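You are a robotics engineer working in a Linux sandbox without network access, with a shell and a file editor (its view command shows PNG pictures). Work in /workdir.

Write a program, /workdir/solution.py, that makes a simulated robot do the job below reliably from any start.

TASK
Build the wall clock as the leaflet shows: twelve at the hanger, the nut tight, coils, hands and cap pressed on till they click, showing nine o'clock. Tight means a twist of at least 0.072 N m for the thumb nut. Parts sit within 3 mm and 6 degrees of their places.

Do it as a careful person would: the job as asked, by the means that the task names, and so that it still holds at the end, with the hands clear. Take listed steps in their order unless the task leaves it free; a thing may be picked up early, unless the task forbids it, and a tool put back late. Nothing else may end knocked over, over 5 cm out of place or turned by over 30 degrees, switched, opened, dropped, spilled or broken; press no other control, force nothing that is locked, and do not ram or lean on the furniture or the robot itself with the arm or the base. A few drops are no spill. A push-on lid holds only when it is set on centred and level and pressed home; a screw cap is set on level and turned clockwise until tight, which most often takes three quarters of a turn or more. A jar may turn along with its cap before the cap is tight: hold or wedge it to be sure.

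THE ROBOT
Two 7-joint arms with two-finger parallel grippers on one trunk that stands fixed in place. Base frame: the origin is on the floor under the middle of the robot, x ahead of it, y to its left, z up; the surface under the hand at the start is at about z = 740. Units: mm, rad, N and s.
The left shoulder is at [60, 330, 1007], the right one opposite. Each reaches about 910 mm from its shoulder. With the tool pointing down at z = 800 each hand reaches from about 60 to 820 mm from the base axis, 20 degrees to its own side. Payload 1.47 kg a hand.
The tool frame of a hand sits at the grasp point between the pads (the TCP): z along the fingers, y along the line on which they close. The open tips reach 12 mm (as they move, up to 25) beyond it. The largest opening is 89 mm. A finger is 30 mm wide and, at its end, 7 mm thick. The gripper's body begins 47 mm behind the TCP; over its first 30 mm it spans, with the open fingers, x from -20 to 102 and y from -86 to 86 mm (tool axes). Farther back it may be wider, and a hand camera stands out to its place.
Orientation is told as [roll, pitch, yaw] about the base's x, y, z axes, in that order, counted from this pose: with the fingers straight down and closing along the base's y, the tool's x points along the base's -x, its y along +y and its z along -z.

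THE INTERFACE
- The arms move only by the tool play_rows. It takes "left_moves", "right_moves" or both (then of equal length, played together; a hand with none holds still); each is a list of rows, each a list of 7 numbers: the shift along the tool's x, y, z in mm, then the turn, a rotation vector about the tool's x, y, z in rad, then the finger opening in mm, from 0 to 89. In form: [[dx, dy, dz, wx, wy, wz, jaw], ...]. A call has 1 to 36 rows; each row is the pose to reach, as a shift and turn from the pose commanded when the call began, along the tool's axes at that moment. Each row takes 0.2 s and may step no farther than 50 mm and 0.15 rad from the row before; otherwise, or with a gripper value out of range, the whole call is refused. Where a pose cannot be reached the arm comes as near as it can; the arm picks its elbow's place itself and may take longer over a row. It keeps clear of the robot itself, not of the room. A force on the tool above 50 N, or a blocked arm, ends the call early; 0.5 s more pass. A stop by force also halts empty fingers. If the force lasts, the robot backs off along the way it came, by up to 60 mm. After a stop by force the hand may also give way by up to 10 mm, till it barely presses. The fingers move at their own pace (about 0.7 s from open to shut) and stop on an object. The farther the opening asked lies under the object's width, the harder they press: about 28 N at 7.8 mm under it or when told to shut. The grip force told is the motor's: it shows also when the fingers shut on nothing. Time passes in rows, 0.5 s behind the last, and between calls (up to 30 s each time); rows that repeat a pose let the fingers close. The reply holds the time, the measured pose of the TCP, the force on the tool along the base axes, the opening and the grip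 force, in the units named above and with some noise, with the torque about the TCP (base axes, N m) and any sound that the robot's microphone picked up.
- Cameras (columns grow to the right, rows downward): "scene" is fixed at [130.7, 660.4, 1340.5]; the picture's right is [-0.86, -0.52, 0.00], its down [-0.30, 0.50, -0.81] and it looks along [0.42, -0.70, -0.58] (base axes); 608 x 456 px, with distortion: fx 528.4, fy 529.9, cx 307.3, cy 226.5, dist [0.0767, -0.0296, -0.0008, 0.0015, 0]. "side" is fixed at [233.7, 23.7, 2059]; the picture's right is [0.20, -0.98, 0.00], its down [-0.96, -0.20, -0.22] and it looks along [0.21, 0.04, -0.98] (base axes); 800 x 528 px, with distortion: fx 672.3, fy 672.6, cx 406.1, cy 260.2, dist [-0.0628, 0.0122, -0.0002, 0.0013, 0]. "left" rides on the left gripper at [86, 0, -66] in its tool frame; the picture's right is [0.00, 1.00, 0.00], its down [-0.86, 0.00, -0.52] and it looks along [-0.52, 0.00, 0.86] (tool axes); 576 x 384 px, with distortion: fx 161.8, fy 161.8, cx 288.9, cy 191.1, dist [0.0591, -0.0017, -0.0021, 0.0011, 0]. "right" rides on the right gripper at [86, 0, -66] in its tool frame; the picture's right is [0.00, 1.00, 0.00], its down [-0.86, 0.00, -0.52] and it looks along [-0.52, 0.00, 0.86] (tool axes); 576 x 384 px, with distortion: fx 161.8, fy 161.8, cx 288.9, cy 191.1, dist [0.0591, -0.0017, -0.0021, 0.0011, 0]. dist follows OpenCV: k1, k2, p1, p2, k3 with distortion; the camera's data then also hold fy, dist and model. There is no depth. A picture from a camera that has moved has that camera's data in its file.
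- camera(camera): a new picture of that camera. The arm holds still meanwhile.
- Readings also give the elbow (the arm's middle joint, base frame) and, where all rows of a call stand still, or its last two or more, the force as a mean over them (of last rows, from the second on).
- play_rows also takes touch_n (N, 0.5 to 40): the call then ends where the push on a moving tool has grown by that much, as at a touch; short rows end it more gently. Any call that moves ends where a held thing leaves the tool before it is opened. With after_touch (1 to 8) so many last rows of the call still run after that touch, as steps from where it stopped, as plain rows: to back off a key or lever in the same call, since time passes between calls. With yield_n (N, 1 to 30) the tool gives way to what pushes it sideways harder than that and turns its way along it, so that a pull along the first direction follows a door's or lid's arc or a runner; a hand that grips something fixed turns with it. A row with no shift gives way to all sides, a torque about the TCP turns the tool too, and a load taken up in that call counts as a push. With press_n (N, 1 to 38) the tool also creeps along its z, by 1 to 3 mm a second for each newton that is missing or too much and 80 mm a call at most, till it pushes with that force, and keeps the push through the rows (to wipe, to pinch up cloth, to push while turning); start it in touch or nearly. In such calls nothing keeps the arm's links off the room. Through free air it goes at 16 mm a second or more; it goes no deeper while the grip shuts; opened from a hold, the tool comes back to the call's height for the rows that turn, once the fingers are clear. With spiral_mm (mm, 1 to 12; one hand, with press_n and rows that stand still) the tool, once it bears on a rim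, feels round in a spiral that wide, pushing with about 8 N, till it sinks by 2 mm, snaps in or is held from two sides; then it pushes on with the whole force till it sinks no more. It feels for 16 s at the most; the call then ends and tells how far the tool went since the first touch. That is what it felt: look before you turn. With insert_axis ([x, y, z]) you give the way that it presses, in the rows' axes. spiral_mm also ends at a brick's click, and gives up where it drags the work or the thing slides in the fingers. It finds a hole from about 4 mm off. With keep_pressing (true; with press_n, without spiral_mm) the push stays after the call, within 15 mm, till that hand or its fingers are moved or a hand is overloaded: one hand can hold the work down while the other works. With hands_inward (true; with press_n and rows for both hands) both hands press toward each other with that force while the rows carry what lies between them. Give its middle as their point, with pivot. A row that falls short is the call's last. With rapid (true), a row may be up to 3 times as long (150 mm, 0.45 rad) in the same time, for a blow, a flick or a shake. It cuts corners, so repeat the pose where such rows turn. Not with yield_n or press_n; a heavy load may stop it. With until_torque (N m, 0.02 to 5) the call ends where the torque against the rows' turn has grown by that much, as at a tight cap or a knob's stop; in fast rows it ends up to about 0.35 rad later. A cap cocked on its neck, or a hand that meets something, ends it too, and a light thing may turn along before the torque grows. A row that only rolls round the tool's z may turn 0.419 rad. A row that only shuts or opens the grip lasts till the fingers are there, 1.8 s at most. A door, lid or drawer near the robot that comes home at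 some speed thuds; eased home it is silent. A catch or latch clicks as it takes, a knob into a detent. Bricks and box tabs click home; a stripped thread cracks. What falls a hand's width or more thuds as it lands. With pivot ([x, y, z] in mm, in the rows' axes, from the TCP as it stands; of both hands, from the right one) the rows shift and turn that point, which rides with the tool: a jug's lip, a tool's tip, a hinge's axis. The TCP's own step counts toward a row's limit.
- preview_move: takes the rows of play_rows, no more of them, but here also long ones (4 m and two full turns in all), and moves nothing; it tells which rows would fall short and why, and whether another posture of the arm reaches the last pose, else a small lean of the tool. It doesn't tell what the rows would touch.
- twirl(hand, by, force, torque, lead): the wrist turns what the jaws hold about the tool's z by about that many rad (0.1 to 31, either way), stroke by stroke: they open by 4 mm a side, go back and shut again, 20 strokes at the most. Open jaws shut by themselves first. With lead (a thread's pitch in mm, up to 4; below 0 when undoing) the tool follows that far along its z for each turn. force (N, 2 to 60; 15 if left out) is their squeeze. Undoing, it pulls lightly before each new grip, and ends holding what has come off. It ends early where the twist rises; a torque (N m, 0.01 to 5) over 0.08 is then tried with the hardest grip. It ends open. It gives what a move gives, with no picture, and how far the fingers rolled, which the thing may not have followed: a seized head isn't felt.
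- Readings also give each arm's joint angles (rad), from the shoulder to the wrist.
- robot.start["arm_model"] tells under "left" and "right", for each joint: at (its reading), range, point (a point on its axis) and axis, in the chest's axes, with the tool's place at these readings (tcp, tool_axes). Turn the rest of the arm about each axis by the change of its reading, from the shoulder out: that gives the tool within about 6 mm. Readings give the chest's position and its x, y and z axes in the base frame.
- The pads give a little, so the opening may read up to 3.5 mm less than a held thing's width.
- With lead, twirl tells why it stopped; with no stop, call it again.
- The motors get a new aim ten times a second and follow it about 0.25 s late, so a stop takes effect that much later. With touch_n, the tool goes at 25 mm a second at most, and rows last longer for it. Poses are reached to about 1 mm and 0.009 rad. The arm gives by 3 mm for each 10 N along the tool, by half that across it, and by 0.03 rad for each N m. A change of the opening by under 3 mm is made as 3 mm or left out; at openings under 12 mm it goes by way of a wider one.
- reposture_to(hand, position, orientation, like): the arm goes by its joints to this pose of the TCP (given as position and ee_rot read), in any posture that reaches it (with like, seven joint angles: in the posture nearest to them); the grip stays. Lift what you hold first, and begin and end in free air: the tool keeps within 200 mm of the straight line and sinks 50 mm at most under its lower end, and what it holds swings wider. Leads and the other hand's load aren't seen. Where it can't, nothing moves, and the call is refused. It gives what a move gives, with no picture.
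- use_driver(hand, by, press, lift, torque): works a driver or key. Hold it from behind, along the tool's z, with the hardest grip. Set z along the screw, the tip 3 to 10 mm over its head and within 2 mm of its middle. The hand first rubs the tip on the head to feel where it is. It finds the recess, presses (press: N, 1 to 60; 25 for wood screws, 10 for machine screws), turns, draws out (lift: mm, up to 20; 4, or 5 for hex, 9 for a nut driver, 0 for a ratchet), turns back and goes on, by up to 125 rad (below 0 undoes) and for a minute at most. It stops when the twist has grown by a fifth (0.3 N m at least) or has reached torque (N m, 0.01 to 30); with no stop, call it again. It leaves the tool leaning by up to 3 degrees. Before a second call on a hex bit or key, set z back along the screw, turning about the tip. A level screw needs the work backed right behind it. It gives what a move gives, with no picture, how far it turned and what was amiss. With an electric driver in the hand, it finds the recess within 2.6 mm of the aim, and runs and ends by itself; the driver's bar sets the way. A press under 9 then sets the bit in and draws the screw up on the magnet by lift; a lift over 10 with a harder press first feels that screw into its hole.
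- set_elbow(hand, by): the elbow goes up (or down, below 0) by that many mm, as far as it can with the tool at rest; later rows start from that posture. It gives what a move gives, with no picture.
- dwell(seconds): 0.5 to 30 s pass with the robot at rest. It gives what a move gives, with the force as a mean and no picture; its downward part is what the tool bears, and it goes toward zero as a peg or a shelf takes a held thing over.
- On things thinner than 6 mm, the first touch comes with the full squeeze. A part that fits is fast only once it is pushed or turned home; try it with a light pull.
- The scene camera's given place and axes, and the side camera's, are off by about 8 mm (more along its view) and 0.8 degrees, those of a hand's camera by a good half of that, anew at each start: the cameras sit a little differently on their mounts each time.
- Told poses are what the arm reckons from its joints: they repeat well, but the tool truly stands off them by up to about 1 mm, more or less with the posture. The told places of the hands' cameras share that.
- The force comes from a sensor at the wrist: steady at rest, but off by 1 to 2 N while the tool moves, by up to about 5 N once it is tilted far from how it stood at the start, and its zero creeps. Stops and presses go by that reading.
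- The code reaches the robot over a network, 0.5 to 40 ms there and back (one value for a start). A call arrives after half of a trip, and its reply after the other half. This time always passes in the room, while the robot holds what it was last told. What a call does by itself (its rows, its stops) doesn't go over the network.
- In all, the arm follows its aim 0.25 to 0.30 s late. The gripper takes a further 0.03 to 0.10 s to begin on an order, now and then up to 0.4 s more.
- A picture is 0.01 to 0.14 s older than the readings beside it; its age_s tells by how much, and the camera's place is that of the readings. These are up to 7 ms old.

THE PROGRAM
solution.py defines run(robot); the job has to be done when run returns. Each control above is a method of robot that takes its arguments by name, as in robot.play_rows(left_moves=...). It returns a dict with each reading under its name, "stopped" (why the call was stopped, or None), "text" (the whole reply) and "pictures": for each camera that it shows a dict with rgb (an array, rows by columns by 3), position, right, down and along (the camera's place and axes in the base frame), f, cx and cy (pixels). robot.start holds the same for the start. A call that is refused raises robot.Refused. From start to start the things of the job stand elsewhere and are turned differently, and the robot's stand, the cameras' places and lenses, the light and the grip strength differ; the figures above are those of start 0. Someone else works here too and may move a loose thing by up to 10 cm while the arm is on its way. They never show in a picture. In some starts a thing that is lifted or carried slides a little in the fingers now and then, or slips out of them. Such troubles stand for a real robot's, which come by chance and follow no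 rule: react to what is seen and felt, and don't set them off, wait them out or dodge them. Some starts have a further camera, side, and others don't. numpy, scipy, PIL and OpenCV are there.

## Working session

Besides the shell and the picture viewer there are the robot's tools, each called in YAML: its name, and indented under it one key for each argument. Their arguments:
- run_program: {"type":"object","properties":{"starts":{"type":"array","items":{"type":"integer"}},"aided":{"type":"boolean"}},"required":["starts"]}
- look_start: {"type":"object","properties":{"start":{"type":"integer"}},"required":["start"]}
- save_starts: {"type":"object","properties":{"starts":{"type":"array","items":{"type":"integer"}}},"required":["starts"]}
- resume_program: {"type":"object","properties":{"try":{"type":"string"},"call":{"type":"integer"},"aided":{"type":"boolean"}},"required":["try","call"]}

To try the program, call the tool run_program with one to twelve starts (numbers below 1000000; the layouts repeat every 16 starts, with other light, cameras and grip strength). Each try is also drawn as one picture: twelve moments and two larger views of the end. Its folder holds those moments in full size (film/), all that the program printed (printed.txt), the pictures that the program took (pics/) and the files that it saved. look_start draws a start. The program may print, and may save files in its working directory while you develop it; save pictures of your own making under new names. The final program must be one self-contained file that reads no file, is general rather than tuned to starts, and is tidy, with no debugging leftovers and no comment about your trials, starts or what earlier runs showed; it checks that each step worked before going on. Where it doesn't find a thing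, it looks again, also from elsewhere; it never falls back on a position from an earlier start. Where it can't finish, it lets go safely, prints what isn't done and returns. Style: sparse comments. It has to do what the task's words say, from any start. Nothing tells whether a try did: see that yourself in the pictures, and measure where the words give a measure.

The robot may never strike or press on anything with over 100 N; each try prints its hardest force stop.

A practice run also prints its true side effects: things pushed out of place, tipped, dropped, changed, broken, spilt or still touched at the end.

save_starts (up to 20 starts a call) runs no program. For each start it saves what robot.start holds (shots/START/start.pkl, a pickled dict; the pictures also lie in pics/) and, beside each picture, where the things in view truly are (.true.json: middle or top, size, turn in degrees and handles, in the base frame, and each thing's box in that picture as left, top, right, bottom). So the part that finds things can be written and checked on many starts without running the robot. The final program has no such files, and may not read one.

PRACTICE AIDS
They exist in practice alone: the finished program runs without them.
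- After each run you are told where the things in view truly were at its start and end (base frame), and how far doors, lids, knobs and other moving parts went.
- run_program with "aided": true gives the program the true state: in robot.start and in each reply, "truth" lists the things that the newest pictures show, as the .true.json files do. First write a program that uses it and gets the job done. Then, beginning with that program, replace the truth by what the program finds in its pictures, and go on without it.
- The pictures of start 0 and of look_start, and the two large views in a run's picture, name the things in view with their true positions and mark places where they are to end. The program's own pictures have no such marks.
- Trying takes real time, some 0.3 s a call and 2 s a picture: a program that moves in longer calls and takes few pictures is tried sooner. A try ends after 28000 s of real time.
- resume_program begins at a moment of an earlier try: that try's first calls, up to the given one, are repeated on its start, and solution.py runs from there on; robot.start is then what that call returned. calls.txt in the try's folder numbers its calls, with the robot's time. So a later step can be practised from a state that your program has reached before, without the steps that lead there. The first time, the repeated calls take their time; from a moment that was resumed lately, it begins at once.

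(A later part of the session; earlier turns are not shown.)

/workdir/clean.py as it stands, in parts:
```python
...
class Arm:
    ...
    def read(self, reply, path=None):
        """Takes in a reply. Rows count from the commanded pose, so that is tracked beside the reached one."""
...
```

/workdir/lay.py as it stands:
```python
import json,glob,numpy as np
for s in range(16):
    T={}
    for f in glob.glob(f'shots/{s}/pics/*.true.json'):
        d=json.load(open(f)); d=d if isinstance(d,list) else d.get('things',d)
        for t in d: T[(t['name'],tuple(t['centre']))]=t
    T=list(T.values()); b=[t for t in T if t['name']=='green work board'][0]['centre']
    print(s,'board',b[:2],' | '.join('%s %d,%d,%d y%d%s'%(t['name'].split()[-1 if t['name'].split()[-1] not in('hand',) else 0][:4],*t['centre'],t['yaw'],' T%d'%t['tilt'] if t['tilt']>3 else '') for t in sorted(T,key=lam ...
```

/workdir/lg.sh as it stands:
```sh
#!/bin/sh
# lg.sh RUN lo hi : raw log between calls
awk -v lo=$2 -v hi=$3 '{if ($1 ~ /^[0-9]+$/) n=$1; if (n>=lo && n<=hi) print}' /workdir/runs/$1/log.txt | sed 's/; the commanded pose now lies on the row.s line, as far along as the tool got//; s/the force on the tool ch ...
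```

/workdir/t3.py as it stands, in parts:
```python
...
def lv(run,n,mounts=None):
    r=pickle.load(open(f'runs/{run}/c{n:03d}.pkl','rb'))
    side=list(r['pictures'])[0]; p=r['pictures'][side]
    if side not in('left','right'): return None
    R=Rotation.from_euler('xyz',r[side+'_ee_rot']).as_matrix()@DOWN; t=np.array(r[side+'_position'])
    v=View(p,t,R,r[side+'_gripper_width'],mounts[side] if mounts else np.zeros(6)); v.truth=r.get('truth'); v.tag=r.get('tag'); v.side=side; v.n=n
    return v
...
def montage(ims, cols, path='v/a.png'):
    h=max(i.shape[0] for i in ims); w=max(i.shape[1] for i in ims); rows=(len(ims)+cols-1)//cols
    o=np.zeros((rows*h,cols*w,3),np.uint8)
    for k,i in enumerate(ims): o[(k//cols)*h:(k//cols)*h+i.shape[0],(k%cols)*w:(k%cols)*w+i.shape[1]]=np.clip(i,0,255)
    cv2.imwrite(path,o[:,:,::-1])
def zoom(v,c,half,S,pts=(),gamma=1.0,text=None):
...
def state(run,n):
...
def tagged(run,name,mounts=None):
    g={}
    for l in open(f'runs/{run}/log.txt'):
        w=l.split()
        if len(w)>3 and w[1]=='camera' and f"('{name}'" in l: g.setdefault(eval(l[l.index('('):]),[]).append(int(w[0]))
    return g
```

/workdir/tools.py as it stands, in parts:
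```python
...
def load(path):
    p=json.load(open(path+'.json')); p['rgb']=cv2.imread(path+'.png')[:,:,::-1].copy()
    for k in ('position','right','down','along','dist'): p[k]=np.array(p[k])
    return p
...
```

```bash
cd /workdir && head -100 runs/016_start7/out.txt | cut -c1-200; python3 lay.py
```

```text
  #6 t13 overview board p[644.6 139.9 752. ] yaw 0.0 tilt 0 sc 0.31 | err [ 1.6 -0.1  0. ] T0 / case p[607.9 139.1 752. ] yaw -0.1 tilt 0 sc 0.33 | err [-0.1 -0.9  0. ] T0 / face p[645.1 337.6 762. ] 
  #30 t60 sight_face face p[642.7 335.3 761.9] yaw -49.9 tilt 0 sc 0.61 | err [-0.3  0.3  0.3] T0 dyaw 0.1 [0.5s]
  #38 t77 sight_case case p[607.8 140.4 752. ] yaw 0.1 tilt 0 sc 0.42 | err [-0.2  0.5  0. ] T0 [0.6s]
  #56 t109 survey cap(381,-70|0.23|0.7) coil(480,-31|0.43|1.7) coil(494,101|0.39|1.7) coil(575,31|0.54|1.4) nut(584,-129|0.55|1.3) coil(584,-12|0.58|1.5) hour(622,-34|0.56|0.7) minute(631,-119|0.52|1.
  #56 t109 prepare mounts [-2.71 -0.06  5.18  0.61 -0.26 -0.04] [-1.64 -1.11  3.2  -0.04 -0.08 -0.3 ] [5.6s]
  #67 t135 locate (T0 0.48) (T0 0.48) movement p[764.   43.5 752. ] yaw -94.1 tilt 0 sc 0.48 | err [-0.4  0.4  0.3] T0 dyaw -0.1 [1.0s]
  #67 t135 examine movement at [755.  52. 760.] -> movement p[764.   43.5 752. ] yaw -94.1 tilt 0 sc 0.48 | err [-0.4  0.4  0.3] T0 dyaw -0.1 [1.4s]
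  #67 t135 plan_fitting None [0.0s]
  #67 t135 plan_ferry left az -4 lean 15 x_up 0.26 pt [ 0.   0.  14.7] jaw 68 [0.7s]
  #69 t142   fit1 movement shift [-0.   0.1  0. ] tool [-0.  -0.1 -0. ] sc 0.44
  #71 t147 descend_and_shut left width 55.9 [0.1s]
  #72 t148 plan_laying [560.9 -66.  781.6] z_axis [ 0.17 -0.02 -0.98] -> movement p[561.3 -74.1 754.4] yaw -98.3 tilt 5 sc 0.00 | err [-199.5 -117.6  -17.3] T0 dyaw -4.3 [0.0s]
  #74 t154 lower short 0.3 foot [561.1 -73.8 754.2] F [-0.8 -0.2 -0.1] [0.0s]
  #84 t176 locate (T0 0.51) (T0 0.51) movement p[561.3 -73.8 752. ] yaw -97.9 tilt 0 sc 0.51 | err [-0.6  0.1  0.3] T0 dyaw 0.1 [1.0s]
  #84 t176 examine movement at [563. -66. 762.] -> movement p[561.3 -73.8 752. ] yaw -97.9 tilt 0 sc 0.51 | err [-0.6  0.1  0.3] T0 dyaw 0.1 [1.1s]
  #84 t176 plan_fitting az -98 lean 0 x_up 0.00 pt [ 0.   0.  19.4] jaw 68 [0.0s]
  #86 t181   fit1 movement shift [0.3 0.1 0. ] tool [-0.2 -0.2  0. ] sc 0.52
  #88 t185 descend_and_shut left width 55.9 [0.1s]
  #97 t202 sight_case case p[607.9 140.4 752. ] yaw 0.1 tilt 0 sc 0.35 | err [-0.1  0.4  0. ] T0 [0.5s]
  #99 t208   fit1 movement shift [-0.7 -0.1  0. ] tool [-0.7  0.1 -0. ] sc 0.36
  #99 t208 held_as_seen expected [607.7 140.7 776.3] seen movement p[607.  140.6 776.3] yaw 1.4 tilt 0 sc 0.36 | err [-1.   0.4 -0.4] T0 dyaw 1.4 [0.1s]
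  #100 t209 hover [600.6 140.6 792.1] [0.1s]
  #101 t211 lower short 9.2 foot [607.7 140.2 767.7] F [-1.1  0.  -0.1] [0.0s]
  #103 t220 lower short 1.7 foot [608.  140.4 760.2] F [-0.2 -0.2  0.5] [0.0s]
  #103 t220 ease_in off [ 0.1 -0.   0.2] [0.0s]
  #115 t241 sight_case case p[608.8 140.6 752. ] yaw -0.2 tilt 0 sc 0.41 | err [-0.2  0.5  0. ] T0 [0.6s]
  #125 t260 sight_face face p[642.7 335.4 762.1] yaw -49.9 tilt 0 sc 0.61 | err [-0.3  0.4  0.5] T0 dyaw 0.1 [0.4s]
  #130 t271   fit1 dial shift [ 0.1 -0.2  0. ] tool [ 0.2 -0.  -0. ] sc 0.72
  #132 t276 descend_and_shut left width 8.1 [0.1s]
  #137 t283   fit1 dial shift [0.1 0.2 0. ] tool [ 0.  -0.2  0. ] sc 0.69
  #137 t283 held_as_seen expected [607.7 140.6 815.8] seen dial p[607.8 140.8 815.8] yaw -0.5 tilt 0 sc 0.69 | err [-0.2 -0.2  0.2] T0 dyaw 0.5 [0.1s]
  #138 t284 hover [634.9 211.7 806.1] [0.1s]
  #139 t287 lower short -0.5 foot [608.8 140.3 791.5] F [-0.7 -0.3 -0.6] [0.0s]
  #140 t291 lower short 0.3 foot [608.4 140.5 784.3] F [-0.3 -0.2 -0.8] [0.0s]
  #141 t293 lower short 0.6 foot [608.3 140.3 776.4] F [-0.3 -0.2  0.2] [0.0s]
  #151 t316 locate (T0 0.59) (T15 0.51) (T17 0.47) (T18 0.47) (T19 0.45) coil p[574.3  31.8 752. ] yaw -6.8 tilt 0 sc 0.59 | err [0.3 0.8 0.2] T0 [0.9s]
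  #151 t316 examine coil at [575.  32. 752.] -> coil p[574.3  31.8 752. ] yaw -6.8 tilt 0 sc 0.59 | err [0.3 0.8 0.2] T0 [1.3s]
  #151 t316 plan_fitting az 45 lean 0 x_up 0.00 pt [ 7.5  0.  23.9] jaw 33 [0.3s]
  #154 t325   fit1 coil shift [-0.3 -0.   0. ] tool [-0.2 -0.2  0. ] sc 0.43
  #156 t330 descend_and_shut left width 21.6 [0.1s]
  #163 t345 sight_post pin p[668.6 140.4 776. ] yaw -0.3 tilt 0 sc 0.26 clock face p[608.5 140.4 776. ] yaw -0.3 tilt 0 sc 0.38 | err [0.5 1.4 0.4] T0 dyaw -0.3 [0.3s]
  #165 t351   fit1 coil shift [0.3 0.2 0. ] tool [ 0.3 -0.2  0. ] sc 0.40
  #165 t351 held_as_seen expected [668.7 140.2 791.6] seen coil p[668.7 140.2 791.6] yaw -52.6 tilt 0 sc 0.00 | err [ 0.6  0.2 -0.2] T0 [0.1s]
  #166 t352 hover [660.9 140.5 808.5] [0.1s]
  #167 t355 lower short 2.5 foot [669.2 140.1 781. ] F [-0.7 -0.2  0.5] [0.0s]
  #167 t355 ease_in off [ 0.5 -0.4  1. ] [0.0s]
  #169 t361 press_home True foot [668.7 140.2 777.3] [0.0s]
  #179 t382 locate (T29 0.51) (T38 0.49) (T38 0.49) (T39 0.46) (T23 0.40) coil p[493.7  94.9 745.2] yaw 4.0 tilt 29 sc 0.51 | err [-0.2  0.4  0.4] T31 [1.2s]
  #179 t382 examine coil at [495. 102. 740.] -> coil p[493.7  94.9 745.2] yaw 4.0 tilt 29 sc 0.51 | err [-0.2  0.4  0.4] T31 [1.6s]
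  #179 t382 plan_fitting None [0.0s]
  #179 t382 plan_ferry left az -174 lean 0 x_up 0.00 pt [-10.    0.   22.9] jaw 33 [4.7s]
  #181 t390   fit1 coil shift [ 0.4 -0.3  0. ] tool [-0.4 -0.3  0. ] sc 0.45
  #183 t395 descend_and_shut left width 20.3 [0.1s]
  #184 t396 plan_laying [545.5  10.3 782.3] z_axis [ 0.42 -0.27 -0.87] -> coil p[548.1   8.6 753.2] yaw 144.3 tilt 1 sc 0.00 | err [71.9 41.7 13.4] T0 [0.0s]
  #186 t406 lower short -0.1 foot [547.8   8.1 752.6] F [-1.  -0.8 -0.4] [0.0s]
  #200 t434 locate (T0 0.59) (T16 0.46) (T16 0.44) (T18 0.44) (T18 0.44) coil p[547.9   8.1 752. ] yaw -26.0 tilt 0 sc 0.59 | err [-0.1  0.1  0.2] T0 [0.9s]
  #200 t434 examine coil at [548.   8. 752.] -> coil p[547.9   8.1 752. ] yaw -26.0 tilt 0 sc 0.59 | err [-0.1  0.1  0.2] T0 [1.3s]
  #200 t434 plan_fitting az -30 lean 0 x_up 0.00 pt [ 7.5  0.  23.9] jaw 33 [1.6s]
  #202 t444   fit1 coil shift [-0.1  0.1  0. ] tool [-0.2 -0.   0. ] sc 0.46
  #204 t448 descend_and_shut left width 20.3 [0.1s]
  #211 t464 sight_post pin p[609.2 200.7 776. ] yaw -0.4 tilt 0 sc 0.24 clock face p[608.4 140.3 776. ] yaw -0.4 tilt 0 sc 0.34 | err [0.4 0.3 0.4] T0 dyaw -0.4 [0.4s]
  #215 t470   fit1 coil shift [-0.2 -0.   0. ] tool [-0.1 -0.2  0. ] sc 0.43
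  #215 t470 held_as_seen expected [609.1 200.3 791.4] seen coil p[609.1 200.3 791.4] yaw 90.3 tilt 0 sc 0.00 | err [ 0.1  0.4 -0.4] T0 [0.1s]
  #216 t471 hover [608.7 193.2 807.8] [0.1s]
  #217 t474 lower short 2.5 foot [609.3 200.8 781. ] F [-0.5  0.   0. ] [0.0s]
  #217 t474 ease_in off [0.  0.1 1. ] [0.0s]
  #219 t479 press_home True foot [609.1 200.7 777.5] [0.0s]
  #229 t500 locate (T0 0.44) (T19 0.36) (T19 0.34) (T20 0.32) (T20 0.31) coil p[475.5 -32.6 740. ] yaw -8.9 tilt 0 sc 0.44 | err [-0.5  0.4  0.2] T0 [0.9s]
  #237 t519 locate (T0 0.48) (T19 0.35) (T19 0.34) (T21 0.32) (T20 0.32) coil p[475.9 -32.9 740. ] yaw 12.9 tilt 0 sc 0.48 | err [-0.1  0.1  0.2] T0 [1.2s]
  #237 t519 examine coil at [481. -32. 740.] -> coil p[475.9 -32.9 740. ] yaw 12.9 tilt 0 sc 0.48 | err [-0.1  0.1  0.2] T0 [2.7s]
  #237 t519 plan_fitting az -45 lean 0 x_up 0.00 pt [ 7.5  0.  23.9] jaw 33 [0.5s]
  #239 t528   fit1 coil shift [-0.5  0.3  0. ] tool [-0.6  0.1 -0. ] sc 0.41
  #241 t532 descend_and_shut left width 21.6 [0.1s]
  #248 t549 sight_post pin p[546.  140.4 776. ] yaw -0.0 tilt 0 sc 0.29 clock face p[605.6 140.3 776. ] yaw -0.0 tilt 0 sc 0.32 | err [0.6 0.3 0.4] T0 dyaw -0.0 [0.4s]
  #253 t560   fit1 coil shift [-0.1  0.1 -0. ] tool [ 0.1  0.1 -0. ] sc 0.43
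  #253 t560 held_as_seen expected [545.8 140.2 791.6] seen coil p[545.8 140.2 791.6] yaw -119.9 tilt 0 sc 0.00 | err [-0.2  0.2 -0.2] T0 [0.1s]
  #254 t561 hover [553.6 140.8 808.7] [0.1s]
  #255 t564 lower short 3.0 foot [546.4 140.  781.5] F [-0.6 -0.1 -0.3] [0.0s]
  #255 t564 ease_in off [ 0.4 -0.4  1.5] [0.0s]
  #256 t567 press_home True foot [546. 140. 780.] [0.0s]
  #268 t589 locate (T121 0.12) (T125 0.12) (T122 0.11) (T128 0.11) (T124 0.11) coil p[386.3 -63.  753.7] yaw -71.9 tilt 121 sc 0.12 | err [-164.9 -207.7  -38.6] T0 [0.9s]
  #274 t606 locate (T119 0.14) (T124 0.13) (T90 0.13) (T121 0.11) (T122 0.11) coil p[388.7 -66.1 753.2] yaw -132.9 tilt 119 sc 0.14 | err [-164.2 -208.1  -38.8] T0 [1.2s]
  #274 t606 examine coil at [381. -70. 740.] -> None [2.5s]
  #282 t626 locate (T176 0.46) (T176 0.45) (T177 0.42) (T173 0.39) (T168 0.34) coil p[ 584.3 -129.   759.9] yaw -60.0 tilt 176 sc 0.46 | err [ -62.9 -129.5   -8.3] T0 [1.2s]
  #282 t626 examine coil at [ 584. -130.  752.] -> coil p[ 584.3 -129.   759.9] yaw -60.0 tilt 176 sc 0.46 | err [ -62.9 -129.5   -8.3] T0 [1.5s]
  #282 t626 plan_fitting None [0.0s]
  #282 t626 plan_ferry left az -120 lean 0 x_up 0.00 pt [-7.   0.  22.9] jaw 33 [14.8s]
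  #285 t651   fit1 coil shift [-0.   0.2  0. ] tool [-0.2  0.1  0. ] sc 0.39
  #287 t655 descend_and_shut left width 21.3 [0.1s]
  #288 t656 plan_laying [528.2   9.8 777.1] z_axis [ 0.94 -0.05 -0.34] -> coil p[543.2   8.9 764.2] yaw 77.7 tilt 106 sc 0.00 | err [-95.9   8.5   1.9] T0 [0.0s]
  #290 t667 lower short 0.6 foot [542.5   9.  764.3] F [-0.8 -0.7 -0.6] [0.0s]
  #304 t698 locate (T90 0.46) (T89 0.44) (T91 0.43) (T91 0.35) (T161 0.22) coil p[538.7  12.5 762.4] yaw 77.6 tilt 90 sc 0.46 | err [-100.3   10.9    2.5] T0 [0.9s]
  #310 t715 locate (T90 0.40) (T90 0.40) (T91 0.38) (T91 0.37) (T159 0.21) coil p[538.9  12.6 762.5] yaw 78.5 tilt 90 sc 0.40 | err [-100.    11.2    2.6] T0 [1.4s]
  #310 t715 examine coil at [547.   9. 752.] -> coil p[538.9  12.6 762.5] yaw 78.5 tilt 90 sc 0.40 | err [-100.    11.2    2.6] T0 [3.1s]
  #310 t715 plan_fitting None [0.0s]
  #310 t715 plan_ferry left az -10 lean 15 x_up -0.26 pt [-10.    0.   22.9] jaw 33 [4.2s]
  #312 t726   fit1 coil shift [ 0.  -0.1  0. ] tool [ 0.   0.1 -0. ] sc 0.41
  #314 t731 descend_and_shut left width 22.1 [0.1s]
  #315 t732 plan_laying [529.6   9.7 775.8] z_axis [ 0.94 -0.05 -0.34] -> coil p[547.6   8.7 754.5] yaw 12.7 tilt 5 sc 0.00 | err [-98.7   8.6   2.6] T0 [0.0s]
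  #317 t742 lower short 2.4 foot [547.7   8.2 756.4] F [-0.8 -0.9 -0.6] [0.0s]
0 board [593.0, 90.0] move 706,-112,776 y91 | coil 438,20,748 y-64 | coil 426,-100,747 y-155 T139 | coil 543,-35,760 y-90 | coil 543,-95,760 y-90 | hour 610,-72,755 y-98 | minu 638,-193,755 y-141 | cap 361,-47,746 y-148 | nut 519,-138,756 y101
1 board [593.0, 140.0] move 664,-41,776 y-80 | coil 431,25,748 y21 | coil 407,-21,748 y-117 | coil 535,25,760 y-141 | coil 543,-45,760 y-90 | hour 587,-19,755 y127 | minu 674,-149,751 y-51 T20 | cap 455,-81,758 y63 | nut 504,-164,744 y-23 T180
2 board [593.0, 90.0] move 707,-38,776 y69 | coil 488,-35,760 y-90 | coil 458,-90,760 y149 | coil 543,-35,760 y-90 | coil 543,-95,760 y-90 | hour 669,-134,755 y19 | minu 587,-193,754 y-15 T27 | cap 441,-169,746 y109 T132 | nut 543,-155,756 y-90
3 board [693.0, 140.0] move 817,176,776 y-86 | coil 525,58,748 y79 | coil 532,-9,747 y-73 T139 | coil 632,11,760 y-135 | coil 643,-45,760 y-90 | hour 697,-7,755 y-92 | minu 741,-123,755 y-68 | cap 427,-25,746 y21 | nut 643,-105,756 y-90
4 board [593.0, 140.0] move 714,-14,776 y-5 | coil 420,-5,748 y-25 | coil 409,-71,748 y-153 | coil 543,15,760 y-90 | coil 543,-45,760 y-90 | hour 610,-22,755 y-98 | minu 665,-101,755 y-43 | cap 523,-155,746 y96 T92 | nut 543,-105,756 y-90
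5 board [643.0, 140.0] move 760,-33,776 y41 | coil 470,106,748 y8 | coil 473,-34,748 y92 | coil 593,15,760 y-90 | coil 561,-37,760 y-33 | hour 660,-22,755 y-98 | minu 660,-93,755 y50 | cap 507,-99,758 y28 | nut 593,-105,756 y-90
6 board [643.0, 140.0] move 717,-24,776 y174 | coil 478,85,748 y75 | coil 517,-16,760 y160 | coil 563,20,760 y180 | coil 593,-45,760 y-90 | hour 660,-23,755 y-98 | minu 636,-101,755 y-149 | cap 552,-164,746 y-73 T67 | nut 593,-105,756 y-90
7 board [643.0, 140.0] move 765,51,776 y176 | coil 490,94,752 y118 T32 | coil 476,-33,748 y-98 | coil 574,31,760 y173 | coil 584,-11,760 y-67 | hour 632,-32,755 y-172 | minu 642,-106,755 y-41 | cap 380,-70,746 y10 | nut 584,-130,756 y29
8 board [643.0, 140.0] move 733,7,776 y12 | coil 514,9,760 y-94 | coil 548,-71,760 y31 | coil 593,15,760 y-90 | coil 593,-45,760 y-90 | hour 631,-29,755 y94 | minu 738,-104,755 y-60 | cap 599,-179,746 y-72 | nut 593,-105,756 y-90
9 board [593.0, 90.0] move 680,-79,776 y113 | coil 436,-15,748 y-81 | coil 390,-83,748 y-65 | coil 506,-17,760 y-4 | coil 543,-95,760 y-90 | hour 610,-72,755 y-98 | minu 633,-153,755 y-84 | cap 331,-87,746 y-83 | nut 523,-160,756 y123
10 board [643.0, 140.0] move 763,160,776 y24 | coil 483,-9,748 y17 | coil 520,-52,760 y154 | coil 593,15,760 y-90 | coil 564,-40,760 y110 | hour 656,-41,755 y-41 | minu 686,-126,755 y-96 | cap 356,-45,746 y-52 | nut 548,-137,756 y-118
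11 board [643.0, 40.0] move 754,-119,776 y29 | coil 473,-2,748 y-100 | coil 541,-106,760 y-50 | coil 593,-85,760 y-90 | coil 593,-145,760 y-90 | hour 655,-127,755 y68 | minu 617,-190,755 y110 | cap 470,-195,746 y88 T155 | nut 561,-216,756 y151
12 board [643.0, 90.0] move 775,119,776 y-2 | coil 509,-17,760 y-67 | coil 504,-93,760 y-172 | coil 574,-15,760 y-100 | coil 593,-95,760 y-90 | hour 638,-103,755 y77 | minu 752,-169,755 y-6 | cap 554,-148,758 y115 | nut 576,-183,756 y-27
13 board [593.0, 140.0] move 719,104,776 y-16 | coil 395,30,748 y113 | coil 440,-67,753 y-89 T35 | coil 543,15,760 y-90 | coil 543,-45,760 y-90 | hour 588,-7,755 y-135 | minu 663,-96,755 y-159 | cap 476,-154,746 y-106 | nut 543,-105,756 y-90
14 board [643.0, 140.0] move 772,-14,776 y-9 | coil 538,15,760 y-90 | coil 552,-33,760 y8 | coil 593,15,760 y-90 | coil 593,-45,760 y-90 | hour 711,-50,755 y70 | minu 669,-148,752 y26 T23 | cap 490,-112,746 y-67 | nut 577,-85,756 y-77
15 board [593.0, 140.0] move 656,-66,776 y106 | coil 488,15,760 y-90 | coil 458,-27,760 y101 | coil 543,15,760 y-90 | coil 513,-45,760 y-120 | hour 587,-31,755 y-48 | minu 665,-147,745 y-98 T56 | cap 465,-81,758 y-56 | nut 543,-105,756 y-90
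```

```bash
cd /workdir && cat > s15.py <<'E'
exec(open('/workdir/t3.py').read())
ims=[]
for run,n,c in (('016_start7',282,(584,-130,756)),('016_start7',402,(548,8,756))):
    G=tagged(run,'examine'); key=[k for k,v in G.items() if v[0]-3<=n<=v[-1]+1][-1]; b,m=state(run,G[key][-1]); vs=[lv(run,k,m) for k in G[key]][:4]
    ims+=[zoom(v,c,26,6,[],gamma=0.7,text=(v.n,v.side)) for v in vs]
montage(ims,4)
E
python3 s15.py; grep -n "left the tool" runs/01[5-6]*/log.txt | cut -c1-330
```

```text
runs/016_start0/log.txt:124:105 play_rows left=(21, [-147.77, 24.55, -25.46, 0.37, -0.33, 1.68, 0.0]) -> 208.9 [594.8, 87.9, 859.4] [-0.065, -0.414, 0.555] [-0.3, 0.4, 0.6] [-0.05, 0.03, -0.02] 0.0 20.4 ['stopped in row 17 (left hand): the held thing left the tool; the commanded pose is now the measured one']
runs/016_start1/log.txt:84:74 play_rows left=(21, [-68.2, -181.47, -25.02, -0.4, -0.31, -1.79, 0.0]) -> 147.6 [664.2, -41.9, 812.6] [-0.002, 0.0, -2.969] [-0.5, 0.6, 0.9] [-0.05, -0.04, 0.0] 2.8 24.8 ['stopped in row 1 (left hand): the held thing left the tool; the commanded pose is now the measured one']
runs/016_start3/log.txt:822:577 play_rows left=(8, [2.43, -0.13, -2.1, -0.0, -0.09, 0.0, 0.0]) -> 1344.9 [773.7, 221.8, 856.3] [-0.002, 0.176, 2.993] [0.6, 0.1, -0.9] [-0.01, 0.08, -0.01] 0.0 18.5 ['stopped in row 5 (left hand): the held thing left the tool; the commanded pose is now the measured one']
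```

View /workdir/v/a.png

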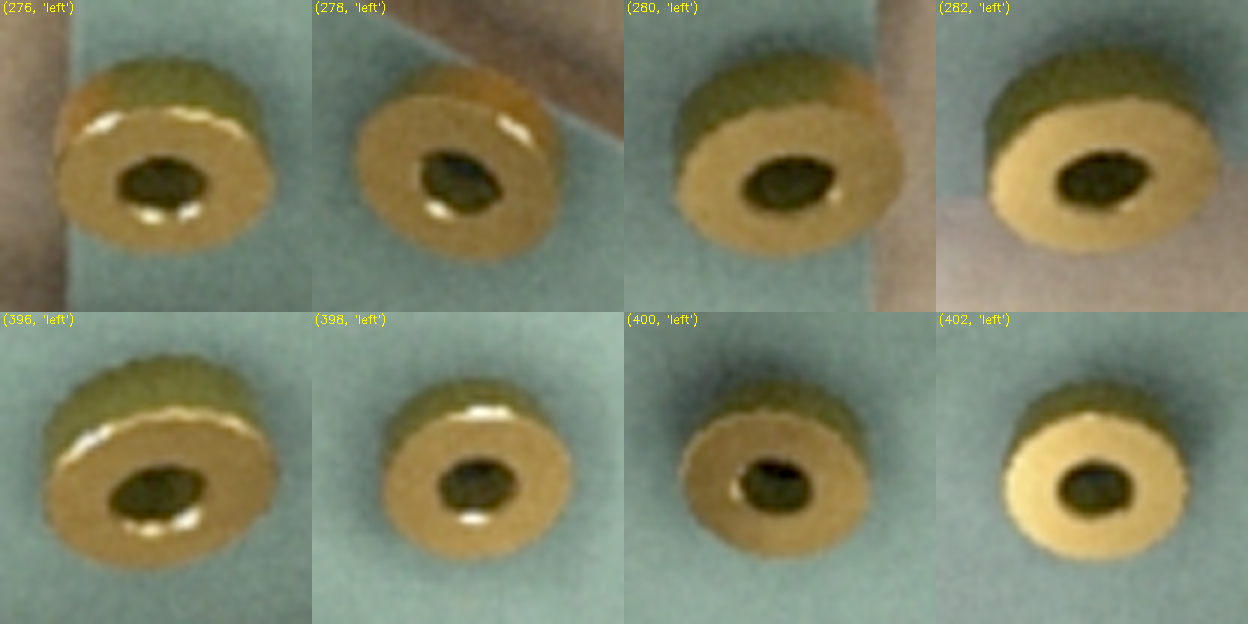

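```bash
cd /workdir && ./lg.sh 016_start1 68 76 260; echo; ./lg.sh 016_start0 92 108 260; echo; ./lg.sh 016_start3 570 580 260
```

```text
68 right=(3, [-17.58, 2.52, 4.66, 0.01, -0.0, 0.11, 89.0]) -> 134.9 [300.2, -329.6, 1000.0] [0.003, -0.002, -3.142] [-0.1, -0.1, 0.2] [0.04, -0.01, -0.01] 88.7 0.0 []
69 left=(24, [363.77, 421.24, 192.45, 0.0, -0.0, -0.17, 67.5]) -> 140.7 [663.8, -40.7, 807.1] [-0.002, -0.002, -2.969] [-0.3, -0.1, -0.3] [0.02, -0.03, -0.01] 66.7 0.0 []
70 camera left ('descend_and_shut', 'movement', 64)
   >>>   fit1 movement shift [0.9 0.9 0. ] tool [ 1.  -0.7 -0. ] sc 0.52
71 left=(11, [0.02, 0.09, 23.88, 0.0, 0.0, 0.0, 67.5]) touch_n=4.0 -> 143.6 [663.6, -41.0, 783.8] [0.0, 0.0, -2.969] [0.0, 0.1, 0.1] [-0.01, -0.01, 0.0] 66.7 0.1 []
72 left=(3, [0.0, 0.0, 0.0, 0.0, 0.0, 0.0, 0.0]) -> 145.2 [663.8, -41.2, 783.8] [-0.002, 0.0, -2.969] [0.3, 0.2, 0.1] [-0.06, -0.01, 0.0] 56.1 27.3 []
   >>> descend_and_shut left width 56.1 [0.1s]
73 left=(3, [-0.01, -0.01, -20.0, 0.0, 0.0, 0.0, 0.0]) -> 146.4 [663.2, -40.7, 803.4] [-0.004, -0.002, -2.969] [-0.7, 0.3, -0.3] [-0.05, -0.1, -0.01] 56.1 0.3 []
74 left=(21, [-68.2, -181.47, -25.02, -0.4, -0.31, -1.79, 0.0]) -> 147.6 [664.2, -41.9, 812.6] [-0.002, 0.0, -2.969] [-0.5, 0.6, 0.9] [-0.05, -0.04, 0.0] 2.8 24.8 ['stopped in row 1 (left hand): the held thing left the tool; the commanded pose is now the measu
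75 left=(4, [-0.02, -0.04, -40.0, 0.0, 0.0, 0.0, 0.0]) -> 149.0 [663.8, -41.8, 852.5] [-0.002, 0.0, -2.969] [-0.3, 0.4, -0.3] [-0.06, -0.04, 0.0] 2.8 25.2 []
76 left=(23, [-286.13, -477.71, -146.66, -0.0, 0.0, 0.17, 0.0]) -> 154.4 [299.8, 379.5, 999.6] [0.002, 0.002, -3.138] [0.1, 0.2, -0.2] [-0.04, 0.02, -0.01] 2.8 24.8 []

92 camera right ('examine', 'movement', 86)
93 right=(18, [-39.15, 6.59, 17.22, 0.14, -0.18, 1.3, 89.0]) -> 179.8 [660.9, -50.7, 801.2] [-0.002, -0.206, 3.084] [-0.1, 0.3, 0.2] [-0.03, -0.01, 0.03] 88.9 0.1 []
94 camera right ('examine', 'movement', 86)
95 right=(22, [-0.46, -23.12, 0.1, 0.38, -0.0, 1.79, 89.0]) -> 184.8 [663.1, -28.6, 801.2] [0.002, -0.208, 1.253] [0.4, -0.1, 0.0] [0.02, 0.03, 0.02] 88.9 0.1 []
96 camera right ('examine', 'movement', 86)
   >>> locate (T0 0.47) (T0 0.47) movement p[667.  -31.6 752. ] yaw -62.7 tilt 0 sc 0.47 | err [ 0.3 -0.5  0.3] T0 dyaw 0.3 [1.0s]
   >>> examine movement at [663. -25. 760.] -> movement p[667.  -31.6 752. ] yaw -62.7 tilt 0 sc 0.47 | err [ 0.3 -0.5  0.3] T0 dyaw 0.3 [1.1s]
   >>> plan_fitting az -63 lean 0 x_up 0.00 pt [ 0.   0.  19.4] jaw 68 [0.0s]
97 right=(2, [-9.92, 0.02, -46.73, 0.0, 0.0, 0.0, 89.0]) -> 186.8 [661.8, -27.7, 849.0] [0.002, -0.206, 1.253] [0.1, -0.3, -0.2] [0.04, -0.01, 0.01] 88.9 0.0 []
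98 reposture_to hand=right position=[662.43, -27.98, 899.0] orientation=[0.0, -0.21, 1.25] -> 188.5 [662.2, -28.1, 899.5] [-0.002, -0.21, 1.257] [0.1, -0.2, -0.2] [0.03, 0.0, 0.02] 88.9 0.0 []
99 right=(23, [370.24, 250.31, -181.61, -0.2, 0.14, -1.88, 89.0]) -> 193.7 [299.3, -329.5, 999.9] [0.002, 0.004, 3.138] [0.1, 0.3, 0.1] [-0.05, 0.01, -0.01] 88.9 0.0 []
100 left=(24, [363.6, 404.23, 191.91, 0.0, 0.0, 1.09, 67.5]) -> 199.4 [663.7, -23.8, 807.4] [0.002, 0.002, 2.047] [-0.2, -0.3, 0.0] [0.05, -0.03, -0.01] 67.6 0.1 []
101 camera left ('descend_and_shut', 'movement', 96)
   >>>   fit1 movement shift [-0.   0.1  0. ] tool [-0.1 -0.  -0. ] sc 0.49
102 left=(11, [0.06, 0.09, 23.93, 0.0, 0.0, 0.0, 67.5]) touch_n=4.0 -> 202.3 [663.4, -24.4, 783.6] [0.002, 0.004, 2.047] [-0.1, -0.3, 0.3] [0.04, -0.01, 0.01] 67.6 0.0 []
103 left=(3, [0.0, 0.0, 0.0, 0.0, 0.0, 0.0, 0.0]) -> 203.8 [663.5, -24.4, 784.0] [0.0, 0.004, 2.047] [-0.1, -0.4, 0.5] [0.06, -0.02, 0.01] 56.4 28.3 []
   >>> descend_and_shut left width 56.4 [0.1s]
104 left=(3, [0.02, 0.01, -20.0, 0.0, 0.0, 0.0, 0.0]) -> 205.0 [663.1, -24.7, 802.9] [0.002, 0.002, 2.047] [-0.1, -0.2, -0.2] [0.03, -0.02, -0.01] 56.4 27.6 []
105 left=(21, [-147.77, 24.55, -25.46, 0.37, -0.33, 1.68, 0.0]) -> 208.9 [594.8, 87.9, 859.4] [-0.065, -0.414, 0.555] [-0.3, 0.4, 0.6] [-0.05, 0.03, -0.02] 0.0 20.4 ['stopped in row 17 (left hand): the held thing left the tool; the commanded pose is now the me
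106 left=(4, [-16.04, -2.22, -36.57, 0.0, 0.0, 0.0, 0.0]) -> 210.3 [594.3, 88.0, 899.5] [-0.065, -0.412, 0.556] [0.3, 0.0, 0.2] [0.01, 0.05, 0.0] 0.0 22.1 []
107 left=(7, [1.19, 0.73, 2.43, -0.02, 0.42, 0.16, 89.0]) -> 213.4 [594.7, 88.4, 896.9] [-0.002, -0.002, 0.375] [0.0, -0.3, 0.4] [0.03, 0.0, 0.0] 88.9 0.1 []
108 camera left ('examine', 'movement', 106)

570 left=(25, [-54.82, -77.68, -22.1, 0.19, -0.42, 2.11, 89.0]) -> 1330.6 [779.7, 224.7, 823.8] [0.0, -0.438, 0.635] [0.6, 0.6, -0.2] [-0.07, 0.06, -0.03] 88.7 0.1 []
571 camera left ('examine', 'movement', 563)
   >>> locate (T0 0.50) (T0 0.50) movement p[774.5 213.6 752. ] yaw -98.5 tilt 0 sc 0.50 | err [ 0.6 -0.5  0.3] T0 dyaw -0.5 [1.1s]
   >>> examine movement at [776. 222. 762.] -> movement p[774.5 213.6 752. ] yaw -98.5 tilt 0 sc 0.50 | err [ 0.6 -0.5  0.3] T0 dyaw -0.5 [1.5s]
   >>> plan_fitting None [0.0s]
   >>> plan_ferry left az -8 lean 15 x_up 0.26 pt [ 0.   0.  14.7] jaw 68 [0.5s]
572 left=(24, [16.26, 2.78, 16.42, -0.21, 0.34, -2.37, 67.5]) -> 1337.6 [772.1, 222.1, 802.1] [0.0, 0.26, 2.993] [0.2, 0.6, -0.2] [-0.07, 0.02, -0.04] 66.6 0.0 []
573 camera left ('descend_and_shut', 'movement', 571)
   >>>   fit1 movement shift [-0.3  0.2  0. ] tool [-0.3 -0.1 -0.1] sc 0.38
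574 left=(11, [-6.21, 0.01, 23.09, 0.0, 0.0, 0.0, 67.5]) touch_n=4.0 -> 1340.5 [771.8, 222.3, 778.2] [0.0, 0.26, 2.993] [0.4, 0.3, -0.5] [-0.04, 0.05, -0.02] 66.6 0.1 []
575 left=(3, [0.0, 0.0, 0.0, 0.0, 0.0, 0.0, 0.0]) -> 1342.1 [771.7, 222.2, 778.5] [0.0, 0.26, 2.993] [0.6, 0.3, -0.6] [-0.06, 0.08, -0.02] 56.1 24.0 []
   >>> descend_and_shut left width 56.1 [0.1s]
576 left=(3, [5.17, -0.0, -19.32, 0.0, 0.0, 0.0, 0.0]) -> 1343.2 [772.0, 222.7, 797.6] [0.0, 0.26, 2.993] [0.2, 0.6, -1.0] [-0.08, 0.02, -0.03] 56.1 23.9 []
   >>> plan_laying [773.7 222.1 781.1] z_axis [ 0.17 -0.03 -0.98] -> movement p[774.2 213.9 754.3] yaw -98.6 tilt 5 sc 0.00 | err [  1.4  -0.5 -17.4] T0 dyaw -0.6 [0.1s]
577 left=(8, [2.43, -0.13, -2.1, -0.0, -0.09, 0.0, 0.0]) -> 1344.9 [773.7, 221.8, 856.3] [-0.002, 0.176, 2.993] [0.6, 0.1, -0.9] [-0.01, 0.08, -0.01] 0.0 18.5 ['stopped in row 5 (left hand): the held thing left the tool; the commanded pose is now the measured 
578 left=(4, [6.96, -0.01, -39.39, 0.0, 0.0, 0.0, 0.0]) -> 1346.3 [773.4, 221.8, 896.7] [-0.002, 0.18, 2.993] [0.4, 0.7, -1.0] [-0.1, 0.05, -0.03] 0.0 18.7 []
579 left=(18, [-466.22, -85.79, -187.98, 0.01, -0.18, -0.15, 0.0]) -> 1350.6 [299.4, 379.8, 999.0] [0.0, 0.005, -3.14] [0.5, 0.5, -0.6] [-0.06, 0.08, -0.01] 0.0 18.7 []
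   >>> END
```

```bash
cd /workdir && cat > s16.py <<'E'
import re,sys
# grip force / width while holding: list anomalies
for run in sys.argv[1:]:
    prev=None
    for l in open(f'runs/{run}/log.txt'):
        m=re.match(r'(\d+) play_rows (left|right)=\((\d+), \[(.*?)\]\).* -> ([\d.]+) (\[.*?\]) (\[.*?\]) (\[.*?\]) (\[.*?\]) ([\d.]+) ([\d.]+) (.*)',l)
        if not m: continue
        jaw=float(m[4].split(',')[-1]); w=float(m[10]); f=float(m[11])
        if jaw==0:
            if prev and prev[0]==0 and (abs(w-prev[1])>0.35 or abs(f-prev[2])>3): print(run,m[1],m[2],'rows',m[3],'w',prev[1],'->',w,'f',prev[2],'->',f,m[12][:60])
        prev=(jaw,w,f)
E
python3 s16.py 015_start10 016_start0 016_start1 016_start2 016_start3 016_start4 016_start7
```

```text
015_start10 182 left rows 5 w 21.2 -> 20.4 f 28.2 -> 28.7 ['heard: snap']
015_start10 208 left rows 1 w 20.8 -> 20.4 f 28.0 -> 27.5 []
015_start10 277 left rows 5 w 21.2 -> 20.4 f 28.3 -> 27.5 []
015_start10 306 left rows 18 w 20.8 -> 20.4 f 28.0 -> 27.7 []
016_start0 105 left rows 21 w 56.4 -> 0.0 f 27.6 -> 20.4 ['stopped in row 17 (left hand): the held thing left the too
016_start1 73 left rows 3 w 56.1 -> 56.1 f 27.3 -> 0.3 []
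016_start1 74 left rows 21 w 56.1 -> 2.8 f 0.3 -> 24.8 ['stopped in row 1 (left hand): the held thing left the tool
016_start3 577 left rows 8 w 56.1 -> 0.0 f 23.9 -> 18.5 ['stopped in row 5 (left hand): the held thing left the tool
016_start4 163 left rows 4 w 21.6 -> 20.5 f 28.1 -> 28.0 []
016_start7 316 left rows 30 w 22.1 -> 21.6 f 26.6 -> 26.5 []
```

```bash
cd /workdir && grep -E "lower short|descend_and_shut" runs/016_start3/out.txt | cut -c1-110 | head -60; tail -12 runs/016_start0/out.txt | cut -c1-200; ls runs/016_start0 | grep -v pkl; cat runs/016_start0/calls.txt | head -5
```

```text
  #69 t139 descend_and_shut left width 56.1 [0.1s]
  #75 t156 lower short 6.9 foot [778.7 214.8 760.1] F [0.  0.2 0.6] [0.0s]
  #97 t204 descend_and_shut left width 56.1 [0.1s]
  #100 t211 lower short 0.8 foot [774.7 213.9 755. ] F [0.1 0.5 0. ] [0.0s]
  #116 t247 descend_and_shut left width 56.1 [0.1s]
  #119 t254 lower short 0.3 foot [774.2 213.6 754.1] F [ 0.4  0.  -0.4] [0.0s]
  #133 t287 descend_and_shut left width 56.1 [0.1s]
  #136 t294 lower short 3.7 foot [774.7 213.4 757.7] F [ 0.6 -0.1  0.2] [0.0s]
  #150 t327 descend_and_shut left width 56.1 [0.1s]
  #153 t334 lower short 0.5 foot [774.  213.5 754.4] F [0.7 0.3 0.4] [0.0s]
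  #167 t369 descend_and_shut left width 56.1 [0.1s]
  #170 t376 lower short 0.6 foot [774.5 214.4 754.5] F [ 0.4 -0.1  0. ] [0.0s]
  #184 t410 descend_and_shut left width 56.1 [0.1s]
  #187 t417 lower short 0.3 foot [774.7 214.  754.3] F [0.6 0.3 0.1] [0.0s]
  #201 t450 descend_and_shut left width 56.1 [0.1s]
  #204 t457 lower short 0.4 foot [774.1 214.1 754.3] F [0.6 0.1 0.2] [0.0s]
  #218 t490 descend_and_shut left width 56.1 [0.1s]
  #221 t495 lower short 15.7 foot [774.5 213.8 769.7] F [ 0.5  0.3 -0.2] [0.0s]
  #235 t528 descend_and_shut left width 56.1 [0.1s]
  #238 t535 lower short 3.5 foot [774.2 214.  757.4] F [0.6 0.1 0.5] [0.0s]
  #252 t568 descend_and_shut left width 56.1 [0.1s]
  #255 t574 lower short 2.3 foot [774.3 214.2 756.2] F [ 0.9 -0.1  0.2] [0.0s]
  #269 t608 descend_and_shut left width 56.1 [0.1s]
  #272 t615 lower short 0.4 foot [774.8 214.  754.4] F [0.7 0.1 0.5] [0.0s]
  #286 t648 descend_and_shut left width 56.1 [0.1s]
  #289 t654 lower short 0.4 foot [774.1 213.5 754.3] F [0.3 0.  0.4] [0.0s]
  #303 t688 descend_and_shut left width 56.1 [0.1s]
  #306 t694 lower short 0.5 foot [774.7 214.2 754.5] F [ 0.9 -0.1  0.4] [0.0s]
  #320 t728 descend_and_shut left width 56.1 [0.1s]
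  #323 t734 lower short 0.5 foot [774.5 213.6 754.4] F [0.6 0.2 0.1] [0.0s]
  #337 t768 descend_and_shut left width 56.1 [0.1s]
  #340 t774 lower short 0.4 foot [773.9 214.2 754.3] F [ 1.1  0.2 -0.1] [0.0s]
  #354 t808 descend_and_shut left width 56.1 [0.1s]
  #357 t815 lower short 0.5 foot [774.1 213.5 754.4] F [ 0.5  0.1 -0.5] [0.0s]
  #371 t848 descend_and_shut left width 56.1 [0.1s]
  #374 t856 lower short 0.3 foot [774.3 213.9 754.3] F [2.  0.6 1.2] [0.0s]
  #388 t890 descend_and_shut left width 56.1 [0.1s]
  #391 t897 lower short 0.2 foot [774.5 213.5 754.2] F [ 0.3  0.4 -0.8] [0.0s]
  #405 t931 descend_and_shut left width 56.1 [0.1s]
  #408 t938 lower short 0.3 foot [774.8 213.9 754.2] F [0.2 0.5 0. ] [0.0s]
  #422 t972 descend_and_shut left width 56.1 [0.1s]
  #425 t978 lower short 0.6 foot [774.  214.1 754.5] F [ 0.5  0.2 -0.3] [0.0s]
  #439 t1012 descend_and_shut left width 56.1 [0.1s]
  #442 t1019 lower short 0.3 foot [774.1 214.  754.3] F [ 0.5 -1.1  1.1] [0.0s]
  #456 t1054 descend_and_shut left width 56.1 [0.1s]
  #459 t1061 lower short 0.6 foot [774.3 213.6 754.5] F [-0.1  0.4 -0.8] [0.0s]
  #473 t1095 descend_and_shut left width 56.1 [0.1s]
  #476 t1102 lower short 0.6 foot [774.6 214.1 754.6] F [ 0.2  0.4 -0.2] [0.0s]
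  #490 t1136 descend_and_shut left width 56.1 [0.1s]
  #493 t1142 lower short 4.5 foot [774.4 213.7 758.3] F [0.1 0.  0. ] [0.0s]
  #507 t1176 descend_and_shut left width 56.1 [0.1s]
  #510 t1182 lower short 0.7 foot [774.4 213.8 754.6] F [-0.2  0.5  0.6] [0.0s]
  #524 t1216 descend_and_shut left width 56.1 [0.1s]
  #527 t1224 lower short -0.1 foot [774.2 214.7 753.9] F [0.9 1.7 1.3] [0.0s]
  #541 t1260 descend_and_shut left width 56.1 [0.1s]
  #544 t1266 lower short 0.5 foot [774.8 213.6 754.5] F [ 0.4  0.3 -0.4] [0.0s]
  #558 t1301 descend_and_shut left width 56.1 [0.1s]
  #561 t1308 lower short 0.1 foot [774.  213.7 754.1] F [1.9 0.6 0.8] [0.0s]
  #575 t1342 descend_and_shut left width 56.1 [0.1s]
  #124 t243 locate (T0 0.16) (T0 0.16) movement p[616.   91.5 752. ] yaw 5.4 tilt 0 sc 0.16 | err [-126.9   -0.3   15.3] T146 dyaw -137.6 [1.5s]
  #124 t243 examine movement at [603.  92. 878.] -> None [3.4s]
  #128 t252 overview board p[592.6  90.2 752. ] yaw 0.1 tilt 0 sc 0.44 | err [-0.4  0.2  0. ] T0 / case p[558.   90.4 752. ] yaw -0.0 tilt 0 sc 0.55 | err [0.  0.4 0. ] T0 / face p[594.1 285.5 762. ] 
  #138 t273 locate (T0 0.01) (T0 -0.01) movement p[737.7 110.9 740. ] yaw 141.6 tilt 0 sc 0.01 | err [ 9.  14.9  3.3] T146 dyaw -1.4 [1.0s]
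  #144 t286 locate (T0 -0.00) (T0 -0.01) movement p[737.7 112.2 740. ] yaw 143.5 tilt 0 sc -0.00 | err [ 9.1 16.5  3.3] T146 dyaw 0.5 [1.5s]
  #144 t286 examine movement at [731.  78. 760.] -> None [3.0s]
  #150 t298 overview board p[592.8  90.6 752. ] yaw 0.0 tilt 0 sc 0.40 | err [-0.2  0.6  0. ] T0 / case p[558.2  90.4 752. ] yaw -0.1 tilt 0 sc 0.55 | err [0.2 0.4 0. ] T0 / face p[594.2 285.4 762. ] 
  #160 t319 locate (T0 0.01) (T0 -0.01) movement p[737.8 111.6 740. ] yaw 141.5 tilt 0 sc 0.01 | err [ 9.  15.6  3.3] T146 dyaw -1.5 [1.0s]
  #166 t332 locate (T0 0.00) (T0 0.00) movement p[736.2 113.5 740. ] yaw 146.9 tilt 0 sc 0.00 | err [ 7.9 18.1  3.3] T146 dyaw 3.9 [1.5s]
  #166 t332 examine movement at [732.  79. 760.] -> None [2.9s]
Stopped: no movement was found. Not done: movement, face, coil, coil, coil, coil, nut, hour, minute, cap
  #169 t342 END
calls.txt
film
film.png
log.txt
out.txt
pics
printed.txt
solution.py
1 3.5 s reposture_to
2 7.0 s reposture_to
3 9.9 s play_rows
4 10.0 s camera
5 12.8 s play_rows
```

```bash
cd /workdir && cat > s17.py <<'E'
exec(open('/workdir/t3.py').read())
run=sys.argv[1]; name=sys.argv[2]
last=None
for f in sorted(glob.glob(f'runs/{run}/c*.pkl')):
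    r=pickle.load(open(f,'rb'))
    for t in r.get('truth') or []:
        if name in t['name']:
            key=(tuple(t['centre']),t['tilt'])
            if key!=last: print(f[-8:-4],{k:v for k,v in t.items() if k not in('box','name')}); last=key
E
python3 s17.py 016_start0 movement | tail -5
```

```text
c004 {'centre': [706.0, -112.0, 776.0], 'size': [56.0, 56.0, 49.0], 'yaw': 91.0, 'tilt': 0, 'foot_top_z': [752.0, 801.0]}
c088 {'centre': [663.0, -24.0, 776.0], 'size': [56.0, 56.0, 49.0], 'yaw': -153.0, 'tilt': 0, 'foot_top_z': [752.0, 801.0]}
c108 {'centre': [735.0, 91.0, 761.0], 'size': [56.0, 56.0, 49.0], 'yaw': 53.0, 'tilt': 146, 'foot_top_z': [725.0, 797.0]}
```

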